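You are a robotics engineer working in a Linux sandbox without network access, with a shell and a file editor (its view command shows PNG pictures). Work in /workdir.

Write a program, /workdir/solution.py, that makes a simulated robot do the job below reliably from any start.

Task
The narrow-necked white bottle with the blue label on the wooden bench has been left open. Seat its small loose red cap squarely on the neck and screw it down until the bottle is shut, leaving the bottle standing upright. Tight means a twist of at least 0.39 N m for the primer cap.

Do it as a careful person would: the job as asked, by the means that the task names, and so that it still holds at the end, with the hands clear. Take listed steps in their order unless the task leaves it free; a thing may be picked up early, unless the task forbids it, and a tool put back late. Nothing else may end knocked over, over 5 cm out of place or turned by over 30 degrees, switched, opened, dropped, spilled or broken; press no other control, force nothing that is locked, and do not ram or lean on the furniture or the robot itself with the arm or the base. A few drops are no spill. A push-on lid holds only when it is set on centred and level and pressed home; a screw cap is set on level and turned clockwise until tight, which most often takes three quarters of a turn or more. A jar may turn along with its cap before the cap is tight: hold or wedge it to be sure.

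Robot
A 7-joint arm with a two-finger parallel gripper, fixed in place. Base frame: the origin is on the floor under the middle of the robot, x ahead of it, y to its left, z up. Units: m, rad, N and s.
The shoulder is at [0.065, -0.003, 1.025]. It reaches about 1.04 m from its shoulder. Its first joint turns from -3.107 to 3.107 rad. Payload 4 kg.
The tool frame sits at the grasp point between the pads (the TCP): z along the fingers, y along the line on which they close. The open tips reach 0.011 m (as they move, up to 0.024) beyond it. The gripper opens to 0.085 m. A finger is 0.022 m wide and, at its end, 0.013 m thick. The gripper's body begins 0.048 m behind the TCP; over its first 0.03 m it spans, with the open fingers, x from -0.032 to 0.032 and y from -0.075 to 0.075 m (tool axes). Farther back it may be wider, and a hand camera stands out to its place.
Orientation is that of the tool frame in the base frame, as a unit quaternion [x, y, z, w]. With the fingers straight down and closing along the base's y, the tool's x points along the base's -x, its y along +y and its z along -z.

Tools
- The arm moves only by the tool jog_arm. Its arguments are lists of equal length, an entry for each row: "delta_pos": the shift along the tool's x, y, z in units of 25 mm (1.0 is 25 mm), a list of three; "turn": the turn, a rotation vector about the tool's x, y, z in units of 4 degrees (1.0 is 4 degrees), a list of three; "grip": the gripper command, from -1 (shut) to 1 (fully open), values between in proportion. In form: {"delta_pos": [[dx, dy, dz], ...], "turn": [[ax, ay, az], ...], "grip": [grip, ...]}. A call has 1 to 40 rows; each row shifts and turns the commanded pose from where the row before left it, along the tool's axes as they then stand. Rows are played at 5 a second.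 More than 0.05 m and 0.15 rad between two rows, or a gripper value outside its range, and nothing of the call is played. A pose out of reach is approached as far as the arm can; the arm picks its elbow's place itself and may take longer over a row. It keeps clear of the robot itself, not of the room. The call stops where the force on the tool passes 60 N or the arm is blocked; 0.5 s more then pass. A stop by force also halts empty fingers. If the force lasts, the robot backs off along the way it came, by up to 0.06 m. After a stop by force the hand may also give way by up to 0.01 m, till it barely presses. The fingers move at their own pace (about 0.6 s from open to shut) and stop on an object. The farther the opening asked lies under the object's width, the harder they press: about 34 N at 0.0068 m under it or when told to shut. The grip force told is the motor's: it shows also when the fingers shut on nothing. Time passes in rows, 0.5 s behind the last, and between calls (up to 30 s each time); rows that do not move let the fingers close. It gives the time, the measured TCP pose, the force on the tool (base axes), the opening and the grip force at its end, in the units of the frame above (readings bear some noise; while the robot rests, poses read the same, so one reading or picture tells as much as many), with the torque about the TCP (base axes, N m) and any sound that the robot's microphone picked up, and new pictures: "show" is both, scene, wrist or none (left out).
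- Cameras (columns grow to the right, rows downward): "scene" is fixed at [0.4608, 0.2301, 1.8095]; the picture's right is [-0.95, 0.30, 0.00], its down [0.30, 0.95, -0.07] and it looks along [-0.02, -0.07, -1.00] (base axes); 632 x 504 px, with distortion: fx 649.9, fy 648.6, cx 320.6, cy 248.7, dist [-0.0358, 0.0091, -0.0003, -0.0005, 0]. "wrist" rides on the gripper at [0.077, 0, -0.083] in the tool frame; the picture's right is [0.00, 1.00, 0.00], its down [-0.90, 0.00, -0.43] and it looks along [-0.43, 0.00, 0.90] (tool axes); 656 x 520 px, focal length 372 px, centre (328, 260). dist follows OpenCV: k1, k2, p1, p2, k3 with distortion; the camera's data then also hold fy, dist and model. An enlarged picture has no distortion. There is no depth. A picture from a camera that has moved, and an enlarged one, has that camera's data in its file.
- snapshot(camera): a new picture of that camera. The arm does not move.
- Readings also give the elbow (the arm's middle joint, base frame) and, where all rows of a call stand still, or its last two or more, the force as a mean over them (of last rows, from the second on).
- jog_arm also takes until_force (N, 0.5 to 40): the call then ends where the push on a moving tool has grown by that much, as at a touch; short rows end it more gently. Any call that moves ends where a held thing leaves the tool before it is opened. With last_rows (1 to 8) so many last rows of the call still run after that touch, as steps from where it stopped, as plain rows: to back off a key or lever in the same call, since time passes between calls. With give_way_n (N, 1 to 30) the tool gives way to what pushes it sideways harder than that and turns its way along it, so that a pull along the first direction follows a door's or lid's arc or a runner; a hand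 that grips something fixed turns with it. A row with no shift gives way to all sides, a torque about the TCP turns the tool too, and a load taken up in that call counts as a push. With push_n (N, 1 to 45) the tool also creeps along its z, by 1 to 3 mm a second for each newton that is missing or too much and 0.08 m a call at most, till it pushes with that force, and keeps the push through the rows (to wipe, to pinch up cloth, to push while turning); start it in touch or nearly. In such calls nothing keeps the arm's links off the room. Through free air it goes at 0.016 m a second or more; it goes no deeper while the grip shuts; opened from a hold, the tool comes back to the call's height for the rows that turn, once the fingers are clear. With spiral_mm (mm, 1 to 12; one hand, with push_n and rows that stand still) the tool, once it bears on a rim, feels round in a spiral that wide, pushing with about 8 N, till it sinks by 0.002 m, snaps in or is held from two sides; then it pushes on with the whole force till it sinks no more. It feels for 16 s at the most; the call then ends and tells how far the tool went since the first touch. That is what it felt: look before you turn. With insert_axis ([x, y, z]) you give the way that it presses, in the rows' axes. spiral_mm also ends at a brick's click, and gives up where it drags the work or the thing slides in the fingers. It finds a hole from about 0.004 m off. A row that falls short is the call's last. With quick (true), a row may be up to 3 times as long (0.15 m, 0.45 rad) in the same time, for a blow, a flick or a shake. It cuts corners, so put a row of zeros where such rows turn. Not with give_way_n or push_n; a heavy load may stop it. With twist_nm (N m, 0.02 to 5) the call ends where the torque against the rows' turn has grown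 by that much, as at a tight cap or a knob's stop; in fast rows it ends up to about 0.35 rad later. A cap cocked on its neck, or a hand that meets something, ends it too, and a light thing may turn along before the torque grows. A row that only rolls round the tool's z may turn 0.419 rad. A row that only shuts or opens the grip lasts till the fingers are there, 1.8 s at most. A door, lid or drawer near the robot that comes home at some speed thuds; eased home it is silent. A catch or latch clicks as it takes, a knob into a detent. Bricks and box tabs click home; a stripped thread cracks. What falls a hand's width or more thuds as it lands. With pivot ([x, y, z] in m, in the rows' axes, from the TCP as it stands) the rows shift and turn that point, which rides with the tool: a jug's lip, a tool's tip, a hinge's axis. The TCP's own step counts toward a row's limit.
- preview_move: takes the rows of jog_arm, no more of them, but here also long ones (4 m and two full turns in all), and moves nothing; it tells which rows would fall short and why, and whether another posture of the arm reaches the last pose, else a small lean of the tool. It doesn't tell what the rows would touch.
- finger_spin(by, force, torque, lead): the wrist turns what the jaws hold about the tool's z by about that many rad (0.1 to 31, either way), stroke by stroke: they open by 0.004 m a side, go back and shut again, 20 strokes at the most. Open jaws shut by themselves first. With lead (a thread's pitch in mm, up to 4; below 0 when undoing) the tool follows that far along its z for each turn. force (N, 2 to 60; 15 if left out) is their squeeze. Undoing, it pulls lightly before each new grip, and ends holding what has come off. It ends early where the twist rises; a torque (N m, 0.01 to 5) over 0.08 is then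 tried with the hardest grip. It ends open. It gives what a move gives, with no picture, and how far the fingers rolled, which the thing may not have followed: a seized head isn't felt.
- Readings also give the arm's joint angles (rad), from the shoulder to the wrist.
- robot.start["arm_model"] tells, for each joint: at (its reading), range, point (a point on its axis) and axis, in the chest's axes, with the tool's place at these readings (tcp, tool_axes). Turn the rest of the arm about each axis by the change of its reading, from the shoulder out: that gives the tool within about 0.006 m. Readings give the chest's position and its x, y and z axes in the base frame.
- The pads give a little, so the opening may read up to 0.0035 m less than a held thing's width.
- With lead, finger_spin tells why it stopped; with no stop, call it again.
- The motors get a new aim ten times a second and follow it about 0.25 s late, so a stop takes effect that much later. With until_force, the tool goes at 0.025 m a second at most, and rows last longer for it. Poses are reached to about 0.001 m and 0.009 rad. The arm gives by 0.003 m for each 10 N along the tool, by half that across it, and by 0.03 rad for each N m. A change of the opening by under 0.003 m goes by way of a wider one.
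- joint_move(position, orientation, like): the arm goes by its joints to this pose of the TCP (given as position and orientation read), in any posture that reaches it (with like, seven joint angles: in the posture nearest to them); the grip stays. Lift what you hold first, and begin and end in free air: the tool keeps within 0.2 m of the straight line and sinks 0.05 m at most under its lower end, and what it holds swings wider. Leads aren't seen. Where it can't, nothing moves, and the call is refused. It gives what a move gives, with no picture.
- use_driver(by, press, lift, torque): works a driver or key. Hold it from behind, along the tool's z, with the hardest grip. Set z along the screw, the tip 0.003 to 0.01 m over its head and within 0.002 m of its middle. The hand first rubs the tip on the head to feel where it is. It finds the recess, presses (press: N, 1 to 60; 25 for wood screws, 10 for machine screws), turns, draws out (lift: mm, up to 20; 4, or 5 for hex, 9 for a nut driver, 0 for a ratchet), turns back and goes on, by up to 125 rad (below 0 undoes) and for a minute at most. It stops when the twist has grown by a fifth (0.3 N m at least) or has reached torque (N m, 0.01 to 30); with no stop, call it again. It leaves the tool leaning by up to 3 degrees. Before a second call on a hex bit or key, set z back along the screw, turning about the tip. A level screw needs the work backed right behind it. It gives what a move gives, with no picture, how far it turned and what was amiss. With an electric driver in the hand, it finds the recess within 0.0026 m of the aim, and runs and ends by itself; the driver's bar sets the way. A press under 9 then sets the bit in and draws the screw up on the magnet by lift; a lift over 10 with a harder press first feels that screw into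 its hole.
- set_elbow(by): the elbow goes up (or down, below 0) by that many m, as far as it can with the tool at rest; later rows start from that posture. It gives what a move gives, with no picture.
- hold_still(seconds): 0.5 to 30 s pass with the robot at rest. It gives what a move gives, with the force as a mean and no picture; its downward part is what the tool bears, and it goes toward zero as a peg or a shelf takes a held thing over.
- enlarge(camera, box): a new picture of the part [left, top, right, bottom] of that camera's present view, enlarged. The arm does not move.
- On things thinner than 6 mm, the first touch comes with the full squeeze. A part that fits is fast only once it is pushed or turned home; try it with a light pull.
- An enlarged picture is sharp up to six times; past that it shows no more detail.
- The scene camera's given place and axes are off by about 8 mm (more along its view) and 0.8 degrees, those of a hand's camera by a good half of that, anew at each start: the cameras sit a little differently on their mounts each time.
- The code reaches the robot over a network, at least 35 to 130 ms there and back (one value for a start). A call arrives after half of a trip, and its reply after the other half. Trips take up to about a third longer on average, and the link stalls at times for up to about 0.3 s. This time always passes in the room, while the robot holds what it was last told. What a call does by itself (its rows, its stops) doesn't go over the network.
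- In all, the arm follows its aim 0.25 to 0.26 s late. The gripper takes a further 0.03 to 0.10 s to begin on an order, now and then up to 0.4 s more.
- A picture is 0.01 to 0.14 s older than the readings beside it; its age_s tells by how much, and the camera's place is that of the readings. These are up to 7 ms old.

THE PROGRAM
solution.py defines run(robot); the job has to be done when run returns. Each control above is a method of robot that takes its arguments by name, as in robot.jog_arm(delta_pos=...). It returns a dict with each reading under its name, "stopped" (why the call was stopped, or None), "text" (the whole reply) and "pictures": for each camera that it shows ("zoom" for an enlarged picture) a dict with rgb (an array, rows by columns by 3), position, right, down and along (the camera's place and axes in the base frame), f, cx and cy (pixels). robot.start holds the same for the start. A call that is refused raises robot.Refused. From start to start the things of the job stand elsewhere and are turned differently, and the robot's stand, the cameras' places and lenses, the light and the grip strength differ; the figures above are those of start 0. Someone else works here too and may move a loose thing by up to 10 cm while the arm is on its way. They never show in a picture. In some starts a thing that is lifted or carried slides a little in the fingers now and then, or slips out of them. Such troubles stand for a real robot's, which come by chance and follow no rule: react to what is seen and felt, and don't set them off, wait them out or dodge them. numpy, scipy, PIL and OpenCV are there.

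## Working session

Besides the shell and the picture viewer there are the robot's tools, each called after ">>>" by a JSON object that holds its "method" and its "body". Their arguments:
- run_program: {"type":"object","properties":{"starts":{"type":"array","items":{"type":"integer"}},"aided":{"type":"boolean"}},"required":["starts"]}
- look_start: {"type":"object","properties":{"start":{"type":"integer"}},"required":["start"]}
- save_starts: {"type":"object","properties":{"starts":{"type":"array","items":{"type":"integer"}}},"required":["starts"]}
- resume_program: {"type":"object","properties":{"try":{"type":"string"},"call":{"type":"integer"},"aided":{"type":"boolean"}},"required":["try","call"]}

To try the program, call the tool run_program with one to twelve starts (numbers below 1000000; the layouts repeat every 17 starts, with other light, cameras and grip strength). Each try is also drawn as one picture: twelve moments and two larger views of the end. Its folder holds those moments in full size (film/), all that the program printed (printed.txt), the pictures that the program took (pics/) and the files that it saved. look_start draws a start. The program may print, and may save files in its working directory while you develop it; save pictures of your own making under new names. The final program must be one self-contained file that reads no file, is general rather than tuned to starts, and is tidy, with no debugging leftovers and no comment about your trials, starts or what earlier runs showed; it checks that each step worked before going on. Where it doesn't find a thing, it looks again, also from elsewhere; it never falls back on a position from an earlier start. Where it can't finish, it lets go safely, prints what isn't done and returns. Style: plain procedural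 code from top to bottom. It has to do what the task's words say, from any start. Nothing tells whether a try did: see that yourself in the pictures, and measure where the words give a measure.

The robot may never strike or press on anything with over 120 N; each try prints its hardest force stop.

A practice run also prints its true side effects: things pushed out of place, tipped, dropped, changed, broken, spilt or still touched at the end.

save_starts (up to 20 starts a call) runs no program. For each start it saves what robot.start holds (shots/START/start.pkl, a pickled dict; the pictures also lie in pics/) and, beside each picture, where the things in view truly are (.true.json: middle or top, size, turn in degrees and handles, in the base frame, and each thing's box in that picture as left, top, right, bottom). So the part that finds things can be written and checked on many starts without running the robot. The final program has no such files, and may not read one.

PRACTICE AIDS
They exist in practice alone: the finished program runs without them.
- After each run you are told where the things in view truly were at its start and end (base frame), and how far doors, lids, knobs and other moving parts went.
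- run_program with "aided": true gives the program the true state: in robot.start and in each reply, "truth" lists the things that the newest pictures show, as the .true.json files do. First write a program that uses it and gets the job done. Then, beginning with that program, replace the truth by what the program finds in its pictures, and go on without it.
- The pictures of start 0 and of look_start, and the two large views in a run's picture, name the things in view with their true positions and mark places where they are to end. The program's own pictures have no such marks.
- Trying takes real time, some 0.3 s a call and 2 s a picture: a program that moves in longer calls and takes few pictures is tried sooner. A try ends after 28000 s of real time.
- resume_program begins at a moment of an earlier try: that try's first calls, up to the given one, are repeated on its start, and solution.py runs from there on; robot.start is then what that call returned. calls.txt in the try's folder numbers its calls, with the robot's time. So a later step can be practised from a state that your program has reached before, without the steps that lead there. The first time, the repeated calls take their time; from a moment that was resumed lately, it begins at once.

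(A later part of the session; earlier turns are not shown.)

View /workdir/dev/m_scene_0.png

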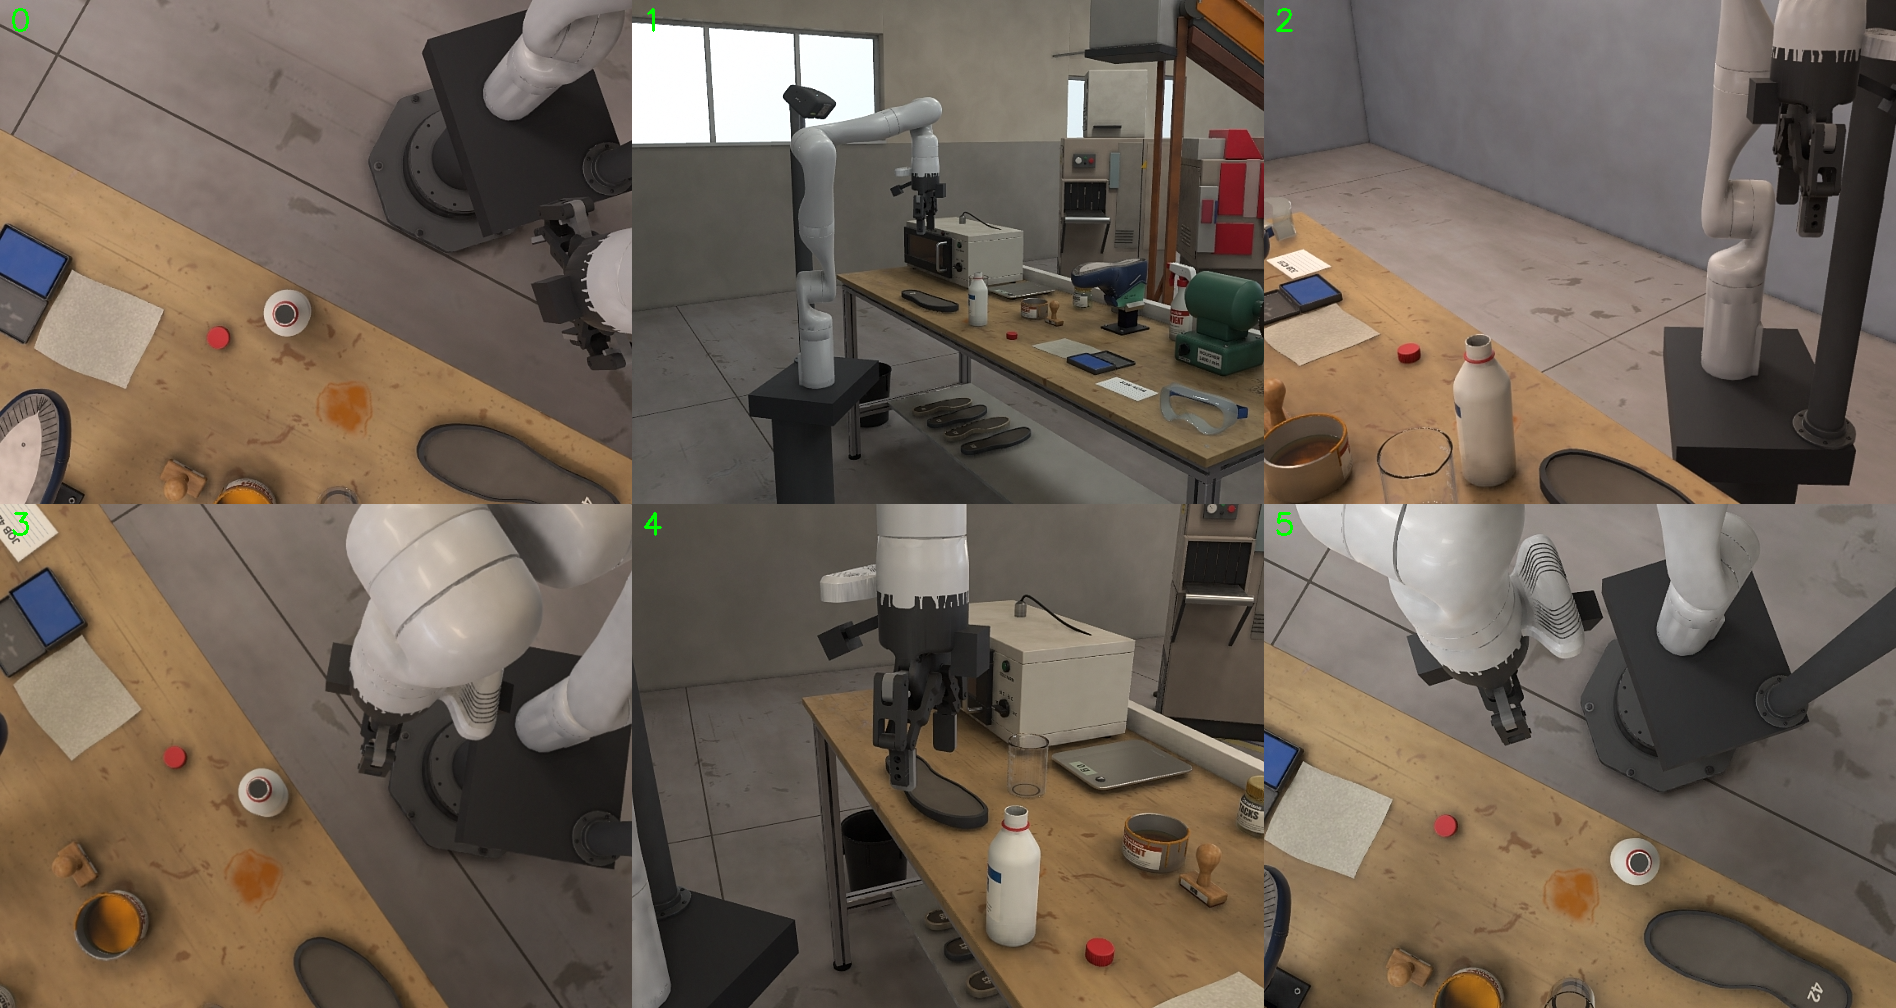

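View /workdir/dev/m_wrist_0.png

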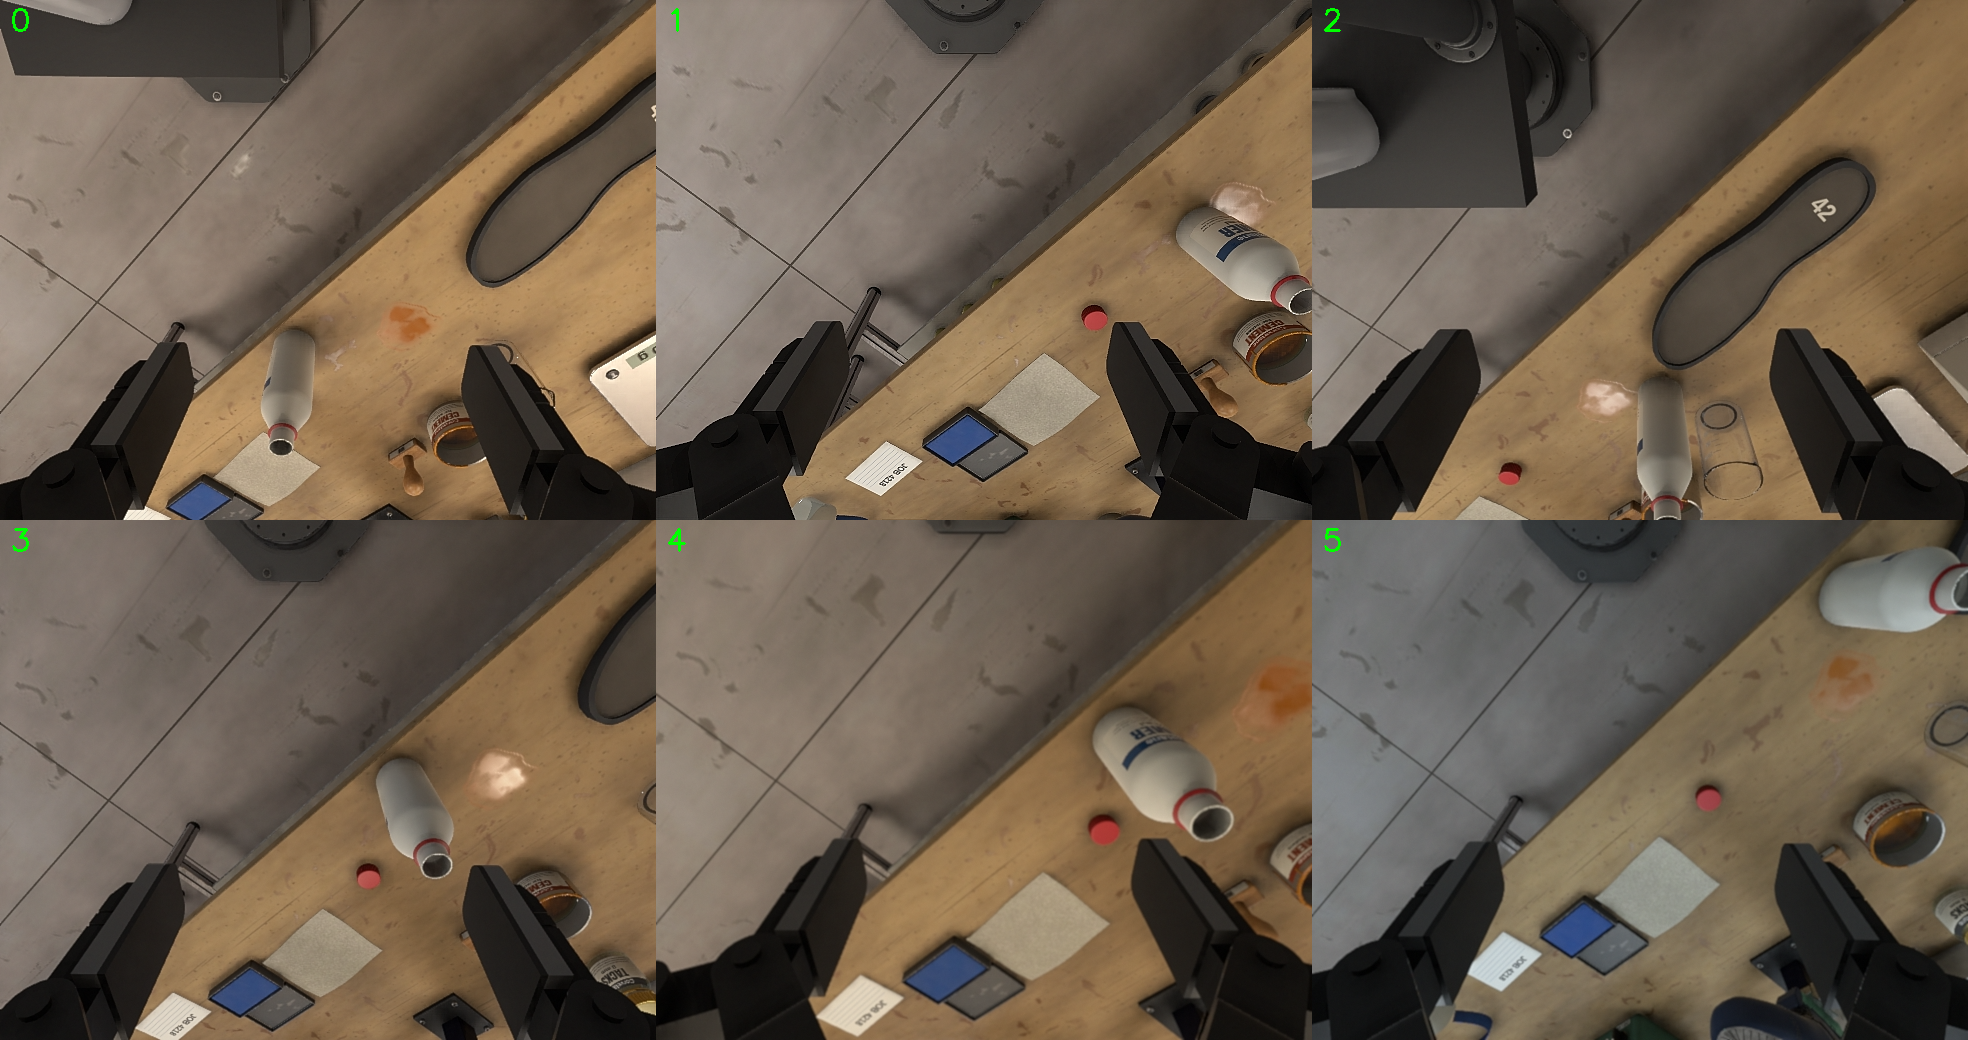

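View /workdir/dev/m_scene_1.png

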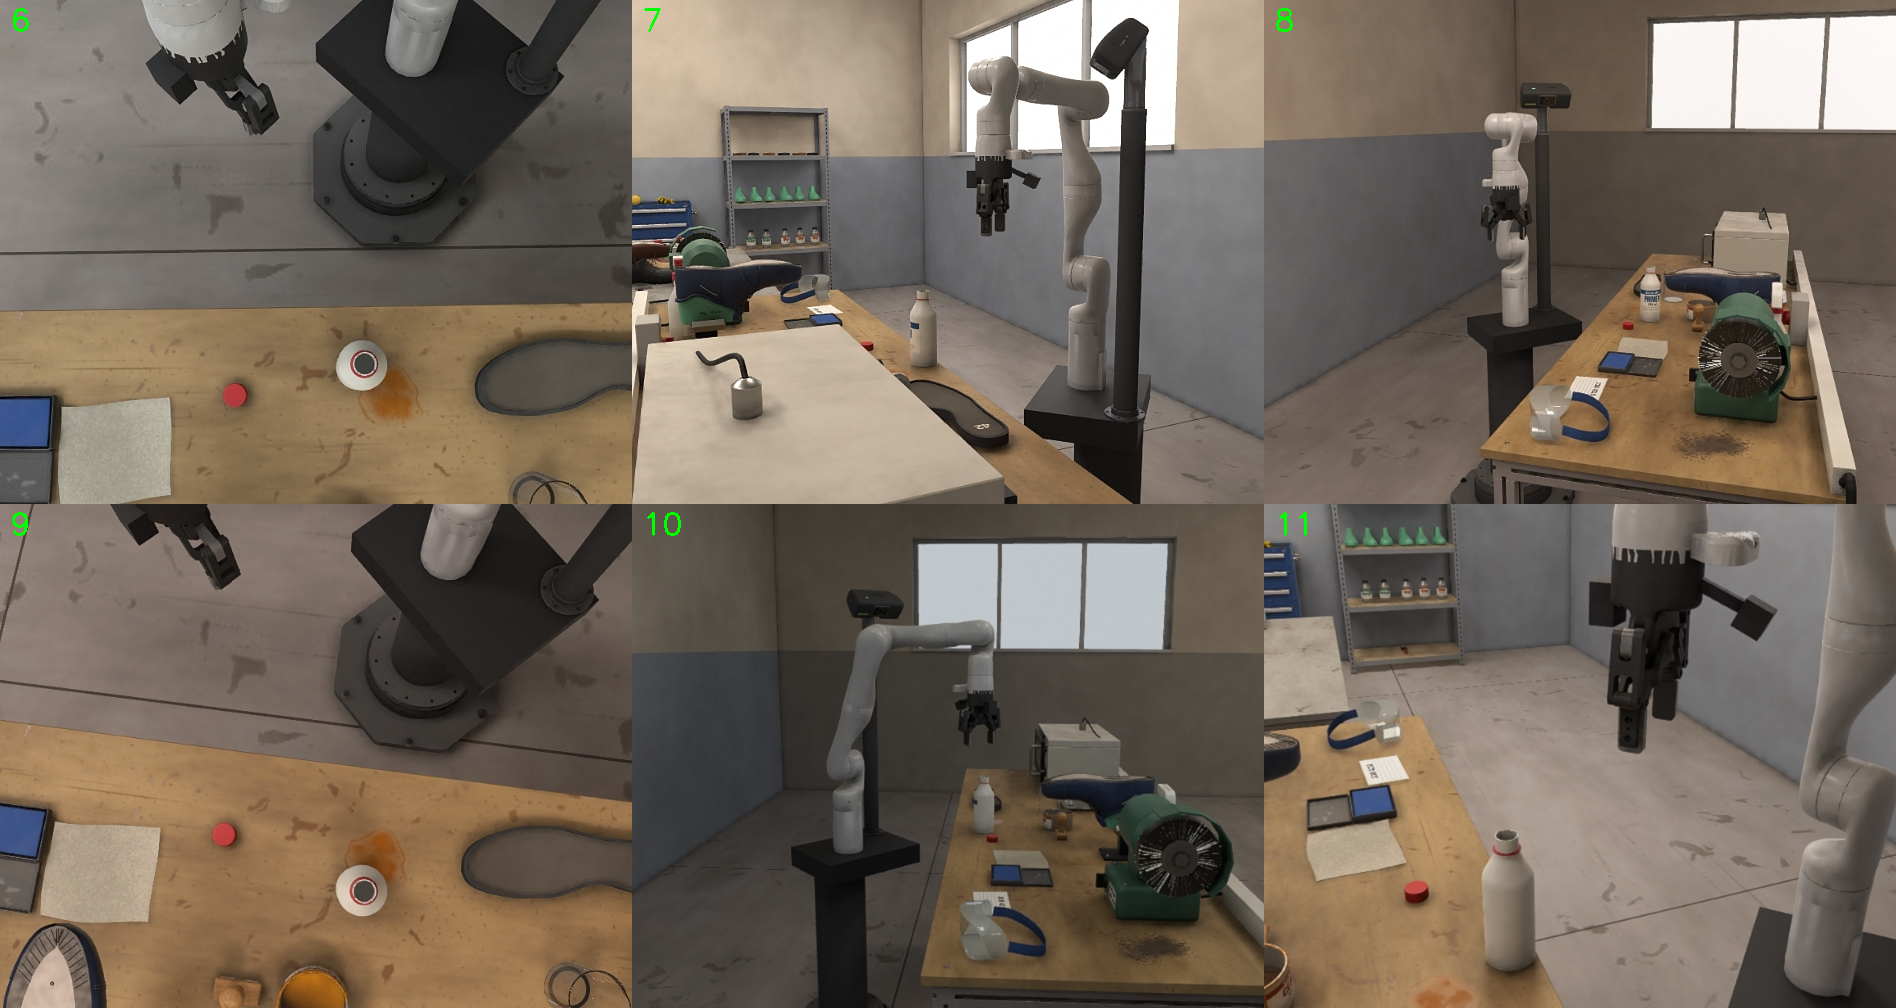

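View /workdir/dev/m_scene_2.png

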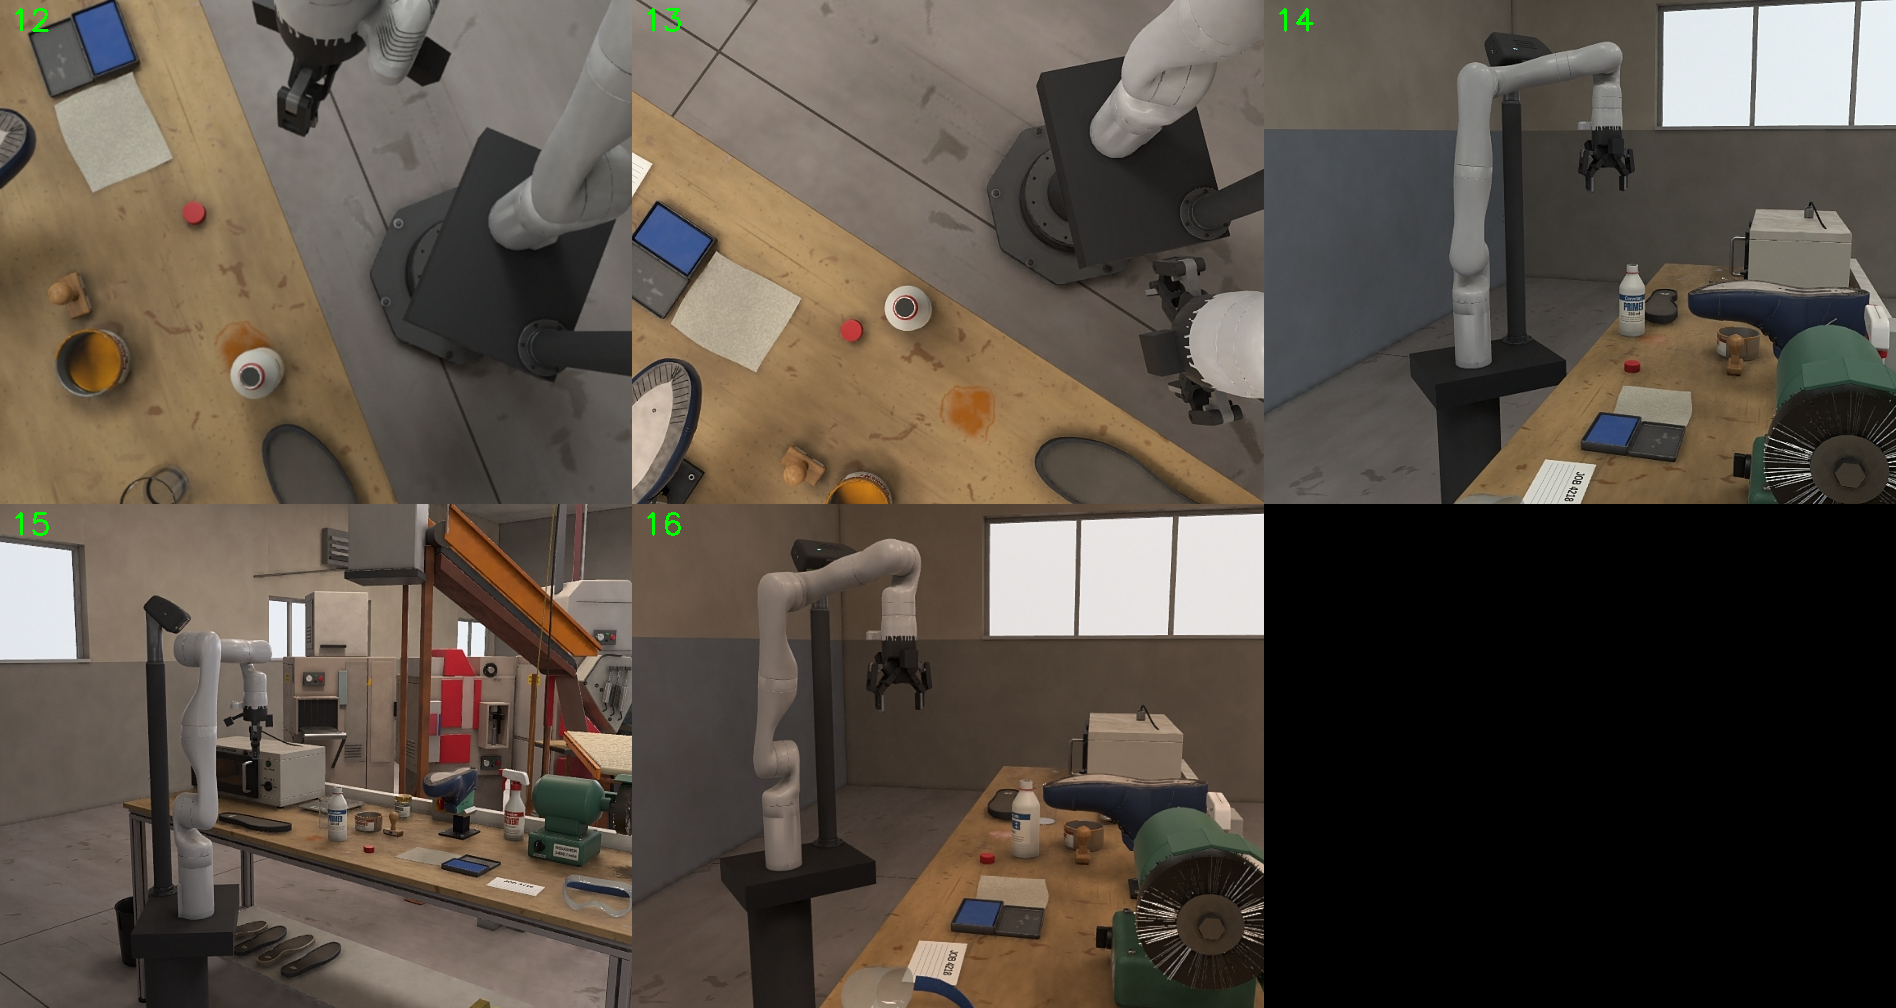

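View /workdir/dev/m_wrist_1.png

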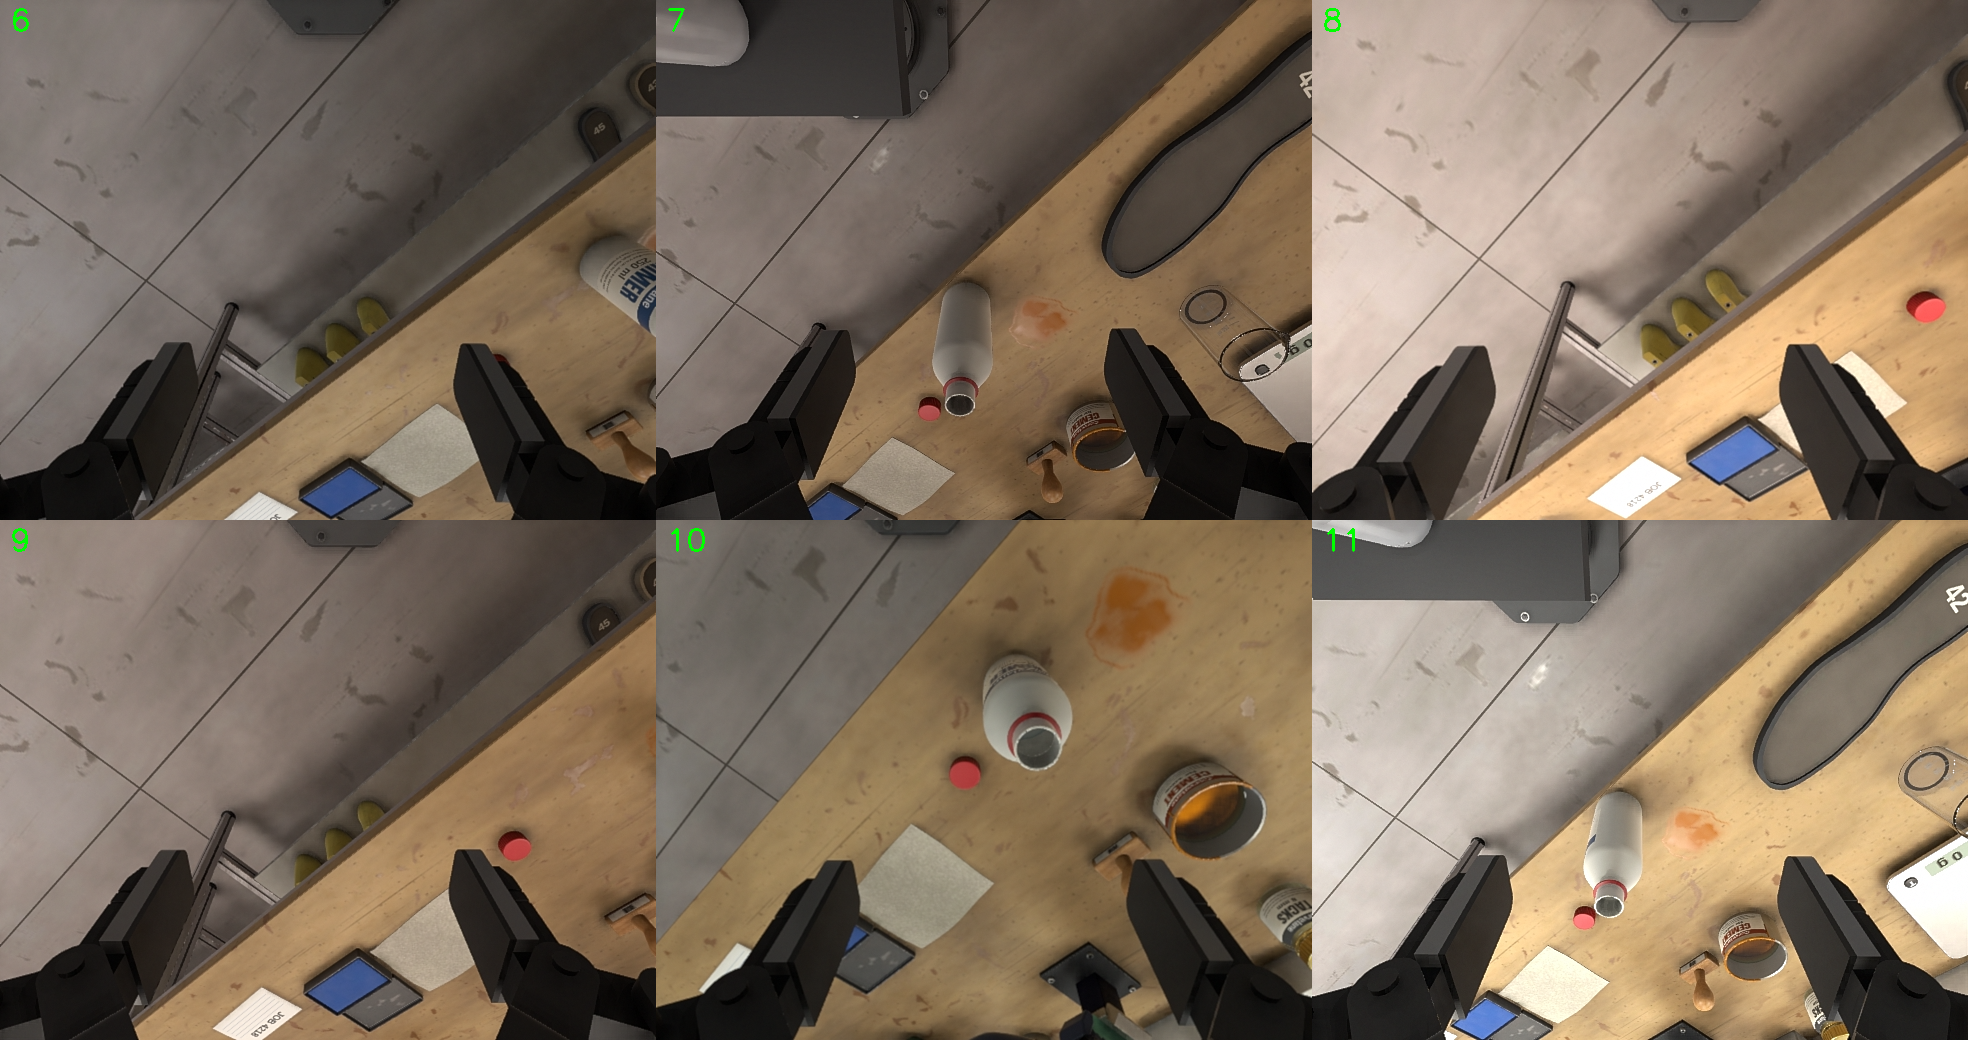

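View /workdir/dev/m_wrist_2.png

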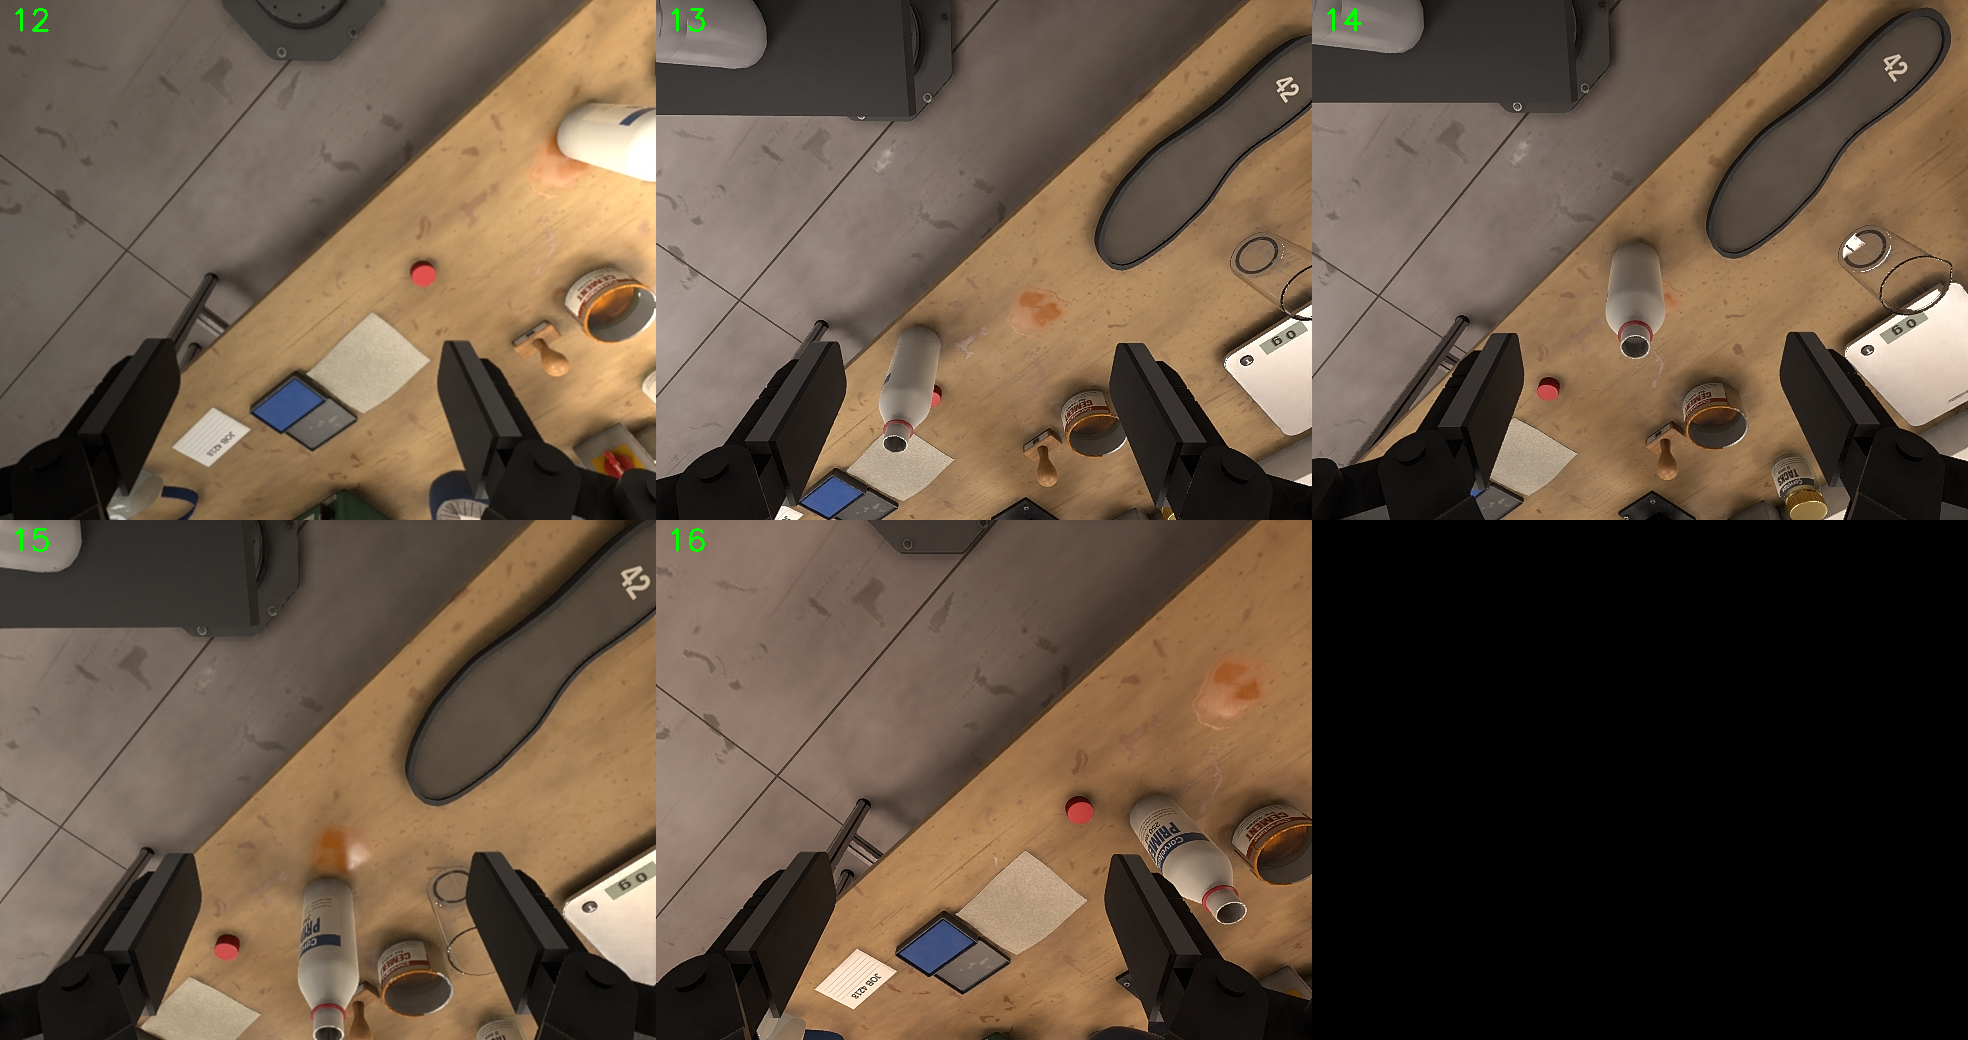

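```bash
cd /workdir; cat > dev/lib0.py <<'E'
import pickle
import numpy as np
from scipy.spatial.transform import Rotation as Rot

LOG = []
def note(tag, r):
    R = Rot.from_quat(r["orientation"]).as_matrix()
    yaw = np.degrees(np.arctan2(-R[1, 0], -R[0, 0]))
    tilt = np.degrees(np.arccos(np.clip(-R[2, 2], -1, 1)))
    print(f"{tag}: t={r['time']} p={r['position']} yaw={yaw:.1f} tilt={tilt:.2f} F={r['ft_force']} T={r['wrist_torque']} w={r['width']} g={r['grasp_force']} j7={r['joint angles'][6]} stop={r['stopped']}")
    std = ("time","position","orientation","ft_force","wrist_torque","width","grasp_force","joint angles","elbow","chest")
    extra = [l for l in r["text"].split("\n") if not l.startswith(std)]
    if extra: print("    ", " | ".join(extra)[:600])
    LOG.append((tag, r))
    return r

def down(yaw):
    return Rot.from_euler("z", yaw).as_matrix() @ np.diag([-1.0, 1.0, -1.0])

def rows_to(r, pos, R1, grip, step=0.04, astep=0.13):
    p0 = np.array(r["position"]); R0 = Rot.from_quat(r["orientation"])
    rv = (R0.inv() * Rot.from_matrix(R1)).as_rotvec()
    d = np.array(pos) - p0
    n = int(max(1, np.ceil(np.linalg.norm(d) / step), np.ceil(np.linalg.norm(rv) / astep)))
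    dp = [((R0 * Rot.from_rotvec(rv * i / n)).inv().apply(d / n) / 0.025).tolist() for i in range(n)]
    return dict(delta_pos=dp, turn=[(np.degrees(rv / n) / 4).tolist()] * n, grip=[grip] * n)

def go(robot, r, pos, R1, grip, tag="go", step=0.04, **kw):
    return note(tag, robot.jog_arm(**rows_to(r, pos, R1, grip, step), **kw))

def still(robot, n, grip, tag="still", **kw):
    return note(tag, robot.jog_arm(delta_pos=[[0, 0, 0]] * n, turn=[[0, 0, 0]] * n, grip=[grip] * n, **kw))

def truth(r, name):
    t = r.get("truth")
    if isinstance(t, dict): t = t.get("things", t)
    for th in t or []:
        if th["name"] == name: return th
def dump():
    pickle.dump(LOG, open("log.pkl", "wb"))
E
cat dev/lib0.py > solution.py; cat >> solution.py <<'E'

def run(robot):
    r = note("start", robot.start)
    print(r["truth"])
    try:
        b = np.array(truth(r, "primer bottle")["centre"]); c = np.array(truth(r, "primer cap")["centre"])
        r = go(robot, r, [b[0], b[1], 1.15], down(0), 1, "above", show="both")
        r = go(robot, r, [b[0], b[1], 1.07], down(0), 1, "above2", show="wrist")
        z = robot.enlarge(camera="wrist", box=[228, 160, 428, 360]); LOG.append(("zoom", z)); print(z["text"])
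        r = go(robot, r, [c[0], c[1], 1.07], down(0), 1, "cap1", show="wrist")
        c = np.array(truth(r, "primer cap")["centre"])
        r = go(robot, r, [c[0], c[1], 0.93], down(0), 0.3, "cap2", show="wrist")
        r = go(robot, r, [c[0], c[1], 0.878], down(0), 0.3, "cap3", step=0.01, show="wrist", until_force=8)
        r = still(robot, 4, -1, "grip", show="both")
        r = go(robot, r, [c[0], c[1], 1.08], down(0), -1, "lift", show="wrist")
        print(truth(r, "primer cap"))
        r = go(robot, r, [b[0], b[1], 1.08], down(0), -1, "over", show="both")
        b = np.array(truth(r, "primer bottle")["centre"])
        print(r["truth"])
        r = go(robot, r, [b[0], b[1], 1.056], down(0), -1, "over2", show="both")
        print(r["truth"])
        r = go(robot, r, [b[0], b[1], 1.025], down(0), -1, "touch", step=0.002, until_force=4, show="both")
        print(r["truth"])
        r = still(robot, 5, -1, "press", push_n=8)
        for i in range(12):
            r = note("turn", robot.jog_arm(delta_pos=[[0,0,0]]*3, turn=[[0,0,2]]*3, grip=[-1]*3, push_n=8, twist_nm=0.3, show="wrist"))
            print("     ", truth(r, "primer bottle"), truth(r, "primer cap"))
    finally:
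        dump()
E
```

```text
(no output)
```

>>> {"method": "run_program", "body": {"starts": [4], "aided": true}}

```text
start 4: the program ran to its end; ended at 37 s after 24 calls; force stops 0; side effects: primer/cap is still touched; picture: runs/002_start4/film.png
truly, at the start (base frame, m): primer bottle middle [0.513, 0.176, 0.934], turned -101.0 degrees; primer cap middle [0.622, 0.17, 0.858], turned -45.0 degrees; wiping rag middle [0.789, 0.107, 0.851]
truly, at the end (base frame, m): primer bottle middle [0.513, 0.176, 0.934], turned -148.0 degrees; primer cap middle [0.514, 0.175, 1.014], turned 27.0 degrees; rubber stamp middle [0.728, 0.347, 0.889], turned -45.0 degrees; cement pot middle [0.657, 0.417, 0.875], turned -45.0 degrees; wiping rag middle [0.789, 0.107, 0.851]; measuring beaker middle [0.421, 0.569, 0.897], turned -45.0 degrees; right-foot shoe sole middle [0.271, 0.491, 0.86], turned -42.0 degrees
147.0, 'tilt': 1, 'foot_top_z': [1.007, 1.024]}
turn: t=32.3 p=[0.5137, 0.1725, 1.034] yaw=168.2 tilt=0.36 F=[0.1, -1.6, 7.3] T=[-0.03, 0.02, -0.01] w=0.0314 g=34.0 j7=-0.649 stop=None
     joints allow a turn about the tool's z of: [2.618, -4.538]
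      {'name': 'primer bottle', 'centre': [0.513, 0.171, 0.934], 'size': [0.06, 0.06, 0.168], 'yaw': -127.0, 'tilt': 1, 'foot_top_z': [0.85, 1.019]} {'name': 'primer cap', 'centre': [0.513, 0.173, 1.015], 'size': [0.032, 0.032, 0.016], 'yaw': 123.0, 'tilt': 1, 'foot_top_z': [1.007, 1.023]}
turn: t=33.6 p=[0.5134, 0.172, 1.0338] yaw=144.1 tilt=0.26 F=[-0.7, -1.5, 8.3] T=[-0.14, -0.04, 0.0] w=0.0314 g=34.1 j7=-1.031 stop=None
     joints allow a turn about the tool's z of: [2.269, -4.887]
      {'name': 'primer bottle', 'centre': [0.512, 0.172, 0.934], 'size': [0.06, 0.06, 0.168], 'yaw': -131.0, 'tilt': 1, 'foot_top_z': [0.85, 1.019]} {'name': 'primer cap', 'centre': [0.512, 0.173, 1.015], 'size': [0.032, 0.032, 0.016], 'yaw': 99.0, 'tilt': 1, 'foot_top_z': [1.006, 1.023]}
turn: t=34.8 p=[0.5128, 0.1726, 1.0336] yaw=120.2 tilt=0.26 F=[-0.8, -0.3, 8.2] T=[0.02, 0.01, 0.07] w=0.0314 g=33.6 j7=-1.415 stop=None
     joints allow a turn about the tool's z of: [2.443, -5.236]
      {'name': 'primer bottle', 'centre': [0.511, 0.174, 0.934], 'size': [0.06, 0.06, 0.168], 'yaw': -138.0, 'tilt': 1, 'foot_top_z': [0.85, 1.019]} {'name': 'primer cap', 'centre': [0.512, 0.174, 1.014], 'size': [0.032, 0.032, 0.016], 'yaw': 75.0, 'tilt': 1, 'foot_top_z': [1.006, 1.023]}
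turn: t=36.0 p=[0.5129, 0.1733, 1.0334] yaw=96.0 tilt=0.46 F=[-2.2, -0.1, 8.1] T=[-0.08, 0.07, 0.01] w=0.0314 g=33.7 j7=-1.805 stop=None
     joints allow a turn about the tool's z of: [1.396, -5.76]
      {'name': 'primer bottle', 'centre': [0.512, 0.175, 0.934], 'size': [0.06, 0.06, 0.168], 'yaw': -143.0, 'tilt': 1, 'foot_top_z': [0.85, 1.019]} {'name': 'primer cap', 'centre': [0.513, 0.175, 1.014], 'size': [0.032, 0.032, 0.016], 'yaw': 51.0, 'tilt': 1, 'foot_top_z': [1.006, 1.023]}
turn: t=37.3 p=[0.5132, 0.1735, 1.0332] yaw=71.9 tilt=0.47 F=[0.4, 0.8, 7.3] T=[0.03, -0.04, 0.01] w=0.0314 g=34.4 j7=-2.19 stop=None
     joints allow a turn about the tool's z of: [1.047, -6.109]
      {'name': 'primer bottle', 'centre': [0.513, 0.176, 0.934], 'size': [0.06, 0.06, 0.168], 'yaw': -148.0, 'tilt': 1, 'foot_top_z': [0.85, 1.019]} {'name': 'primer cap', 'centre': [0.514, 0.175, 1.014], 'size': [0.032, 0.032, 0.016], 'yaw': 27.0, 'tilt': 1, 'foot_top_z': [1.006, 1.022]}
```

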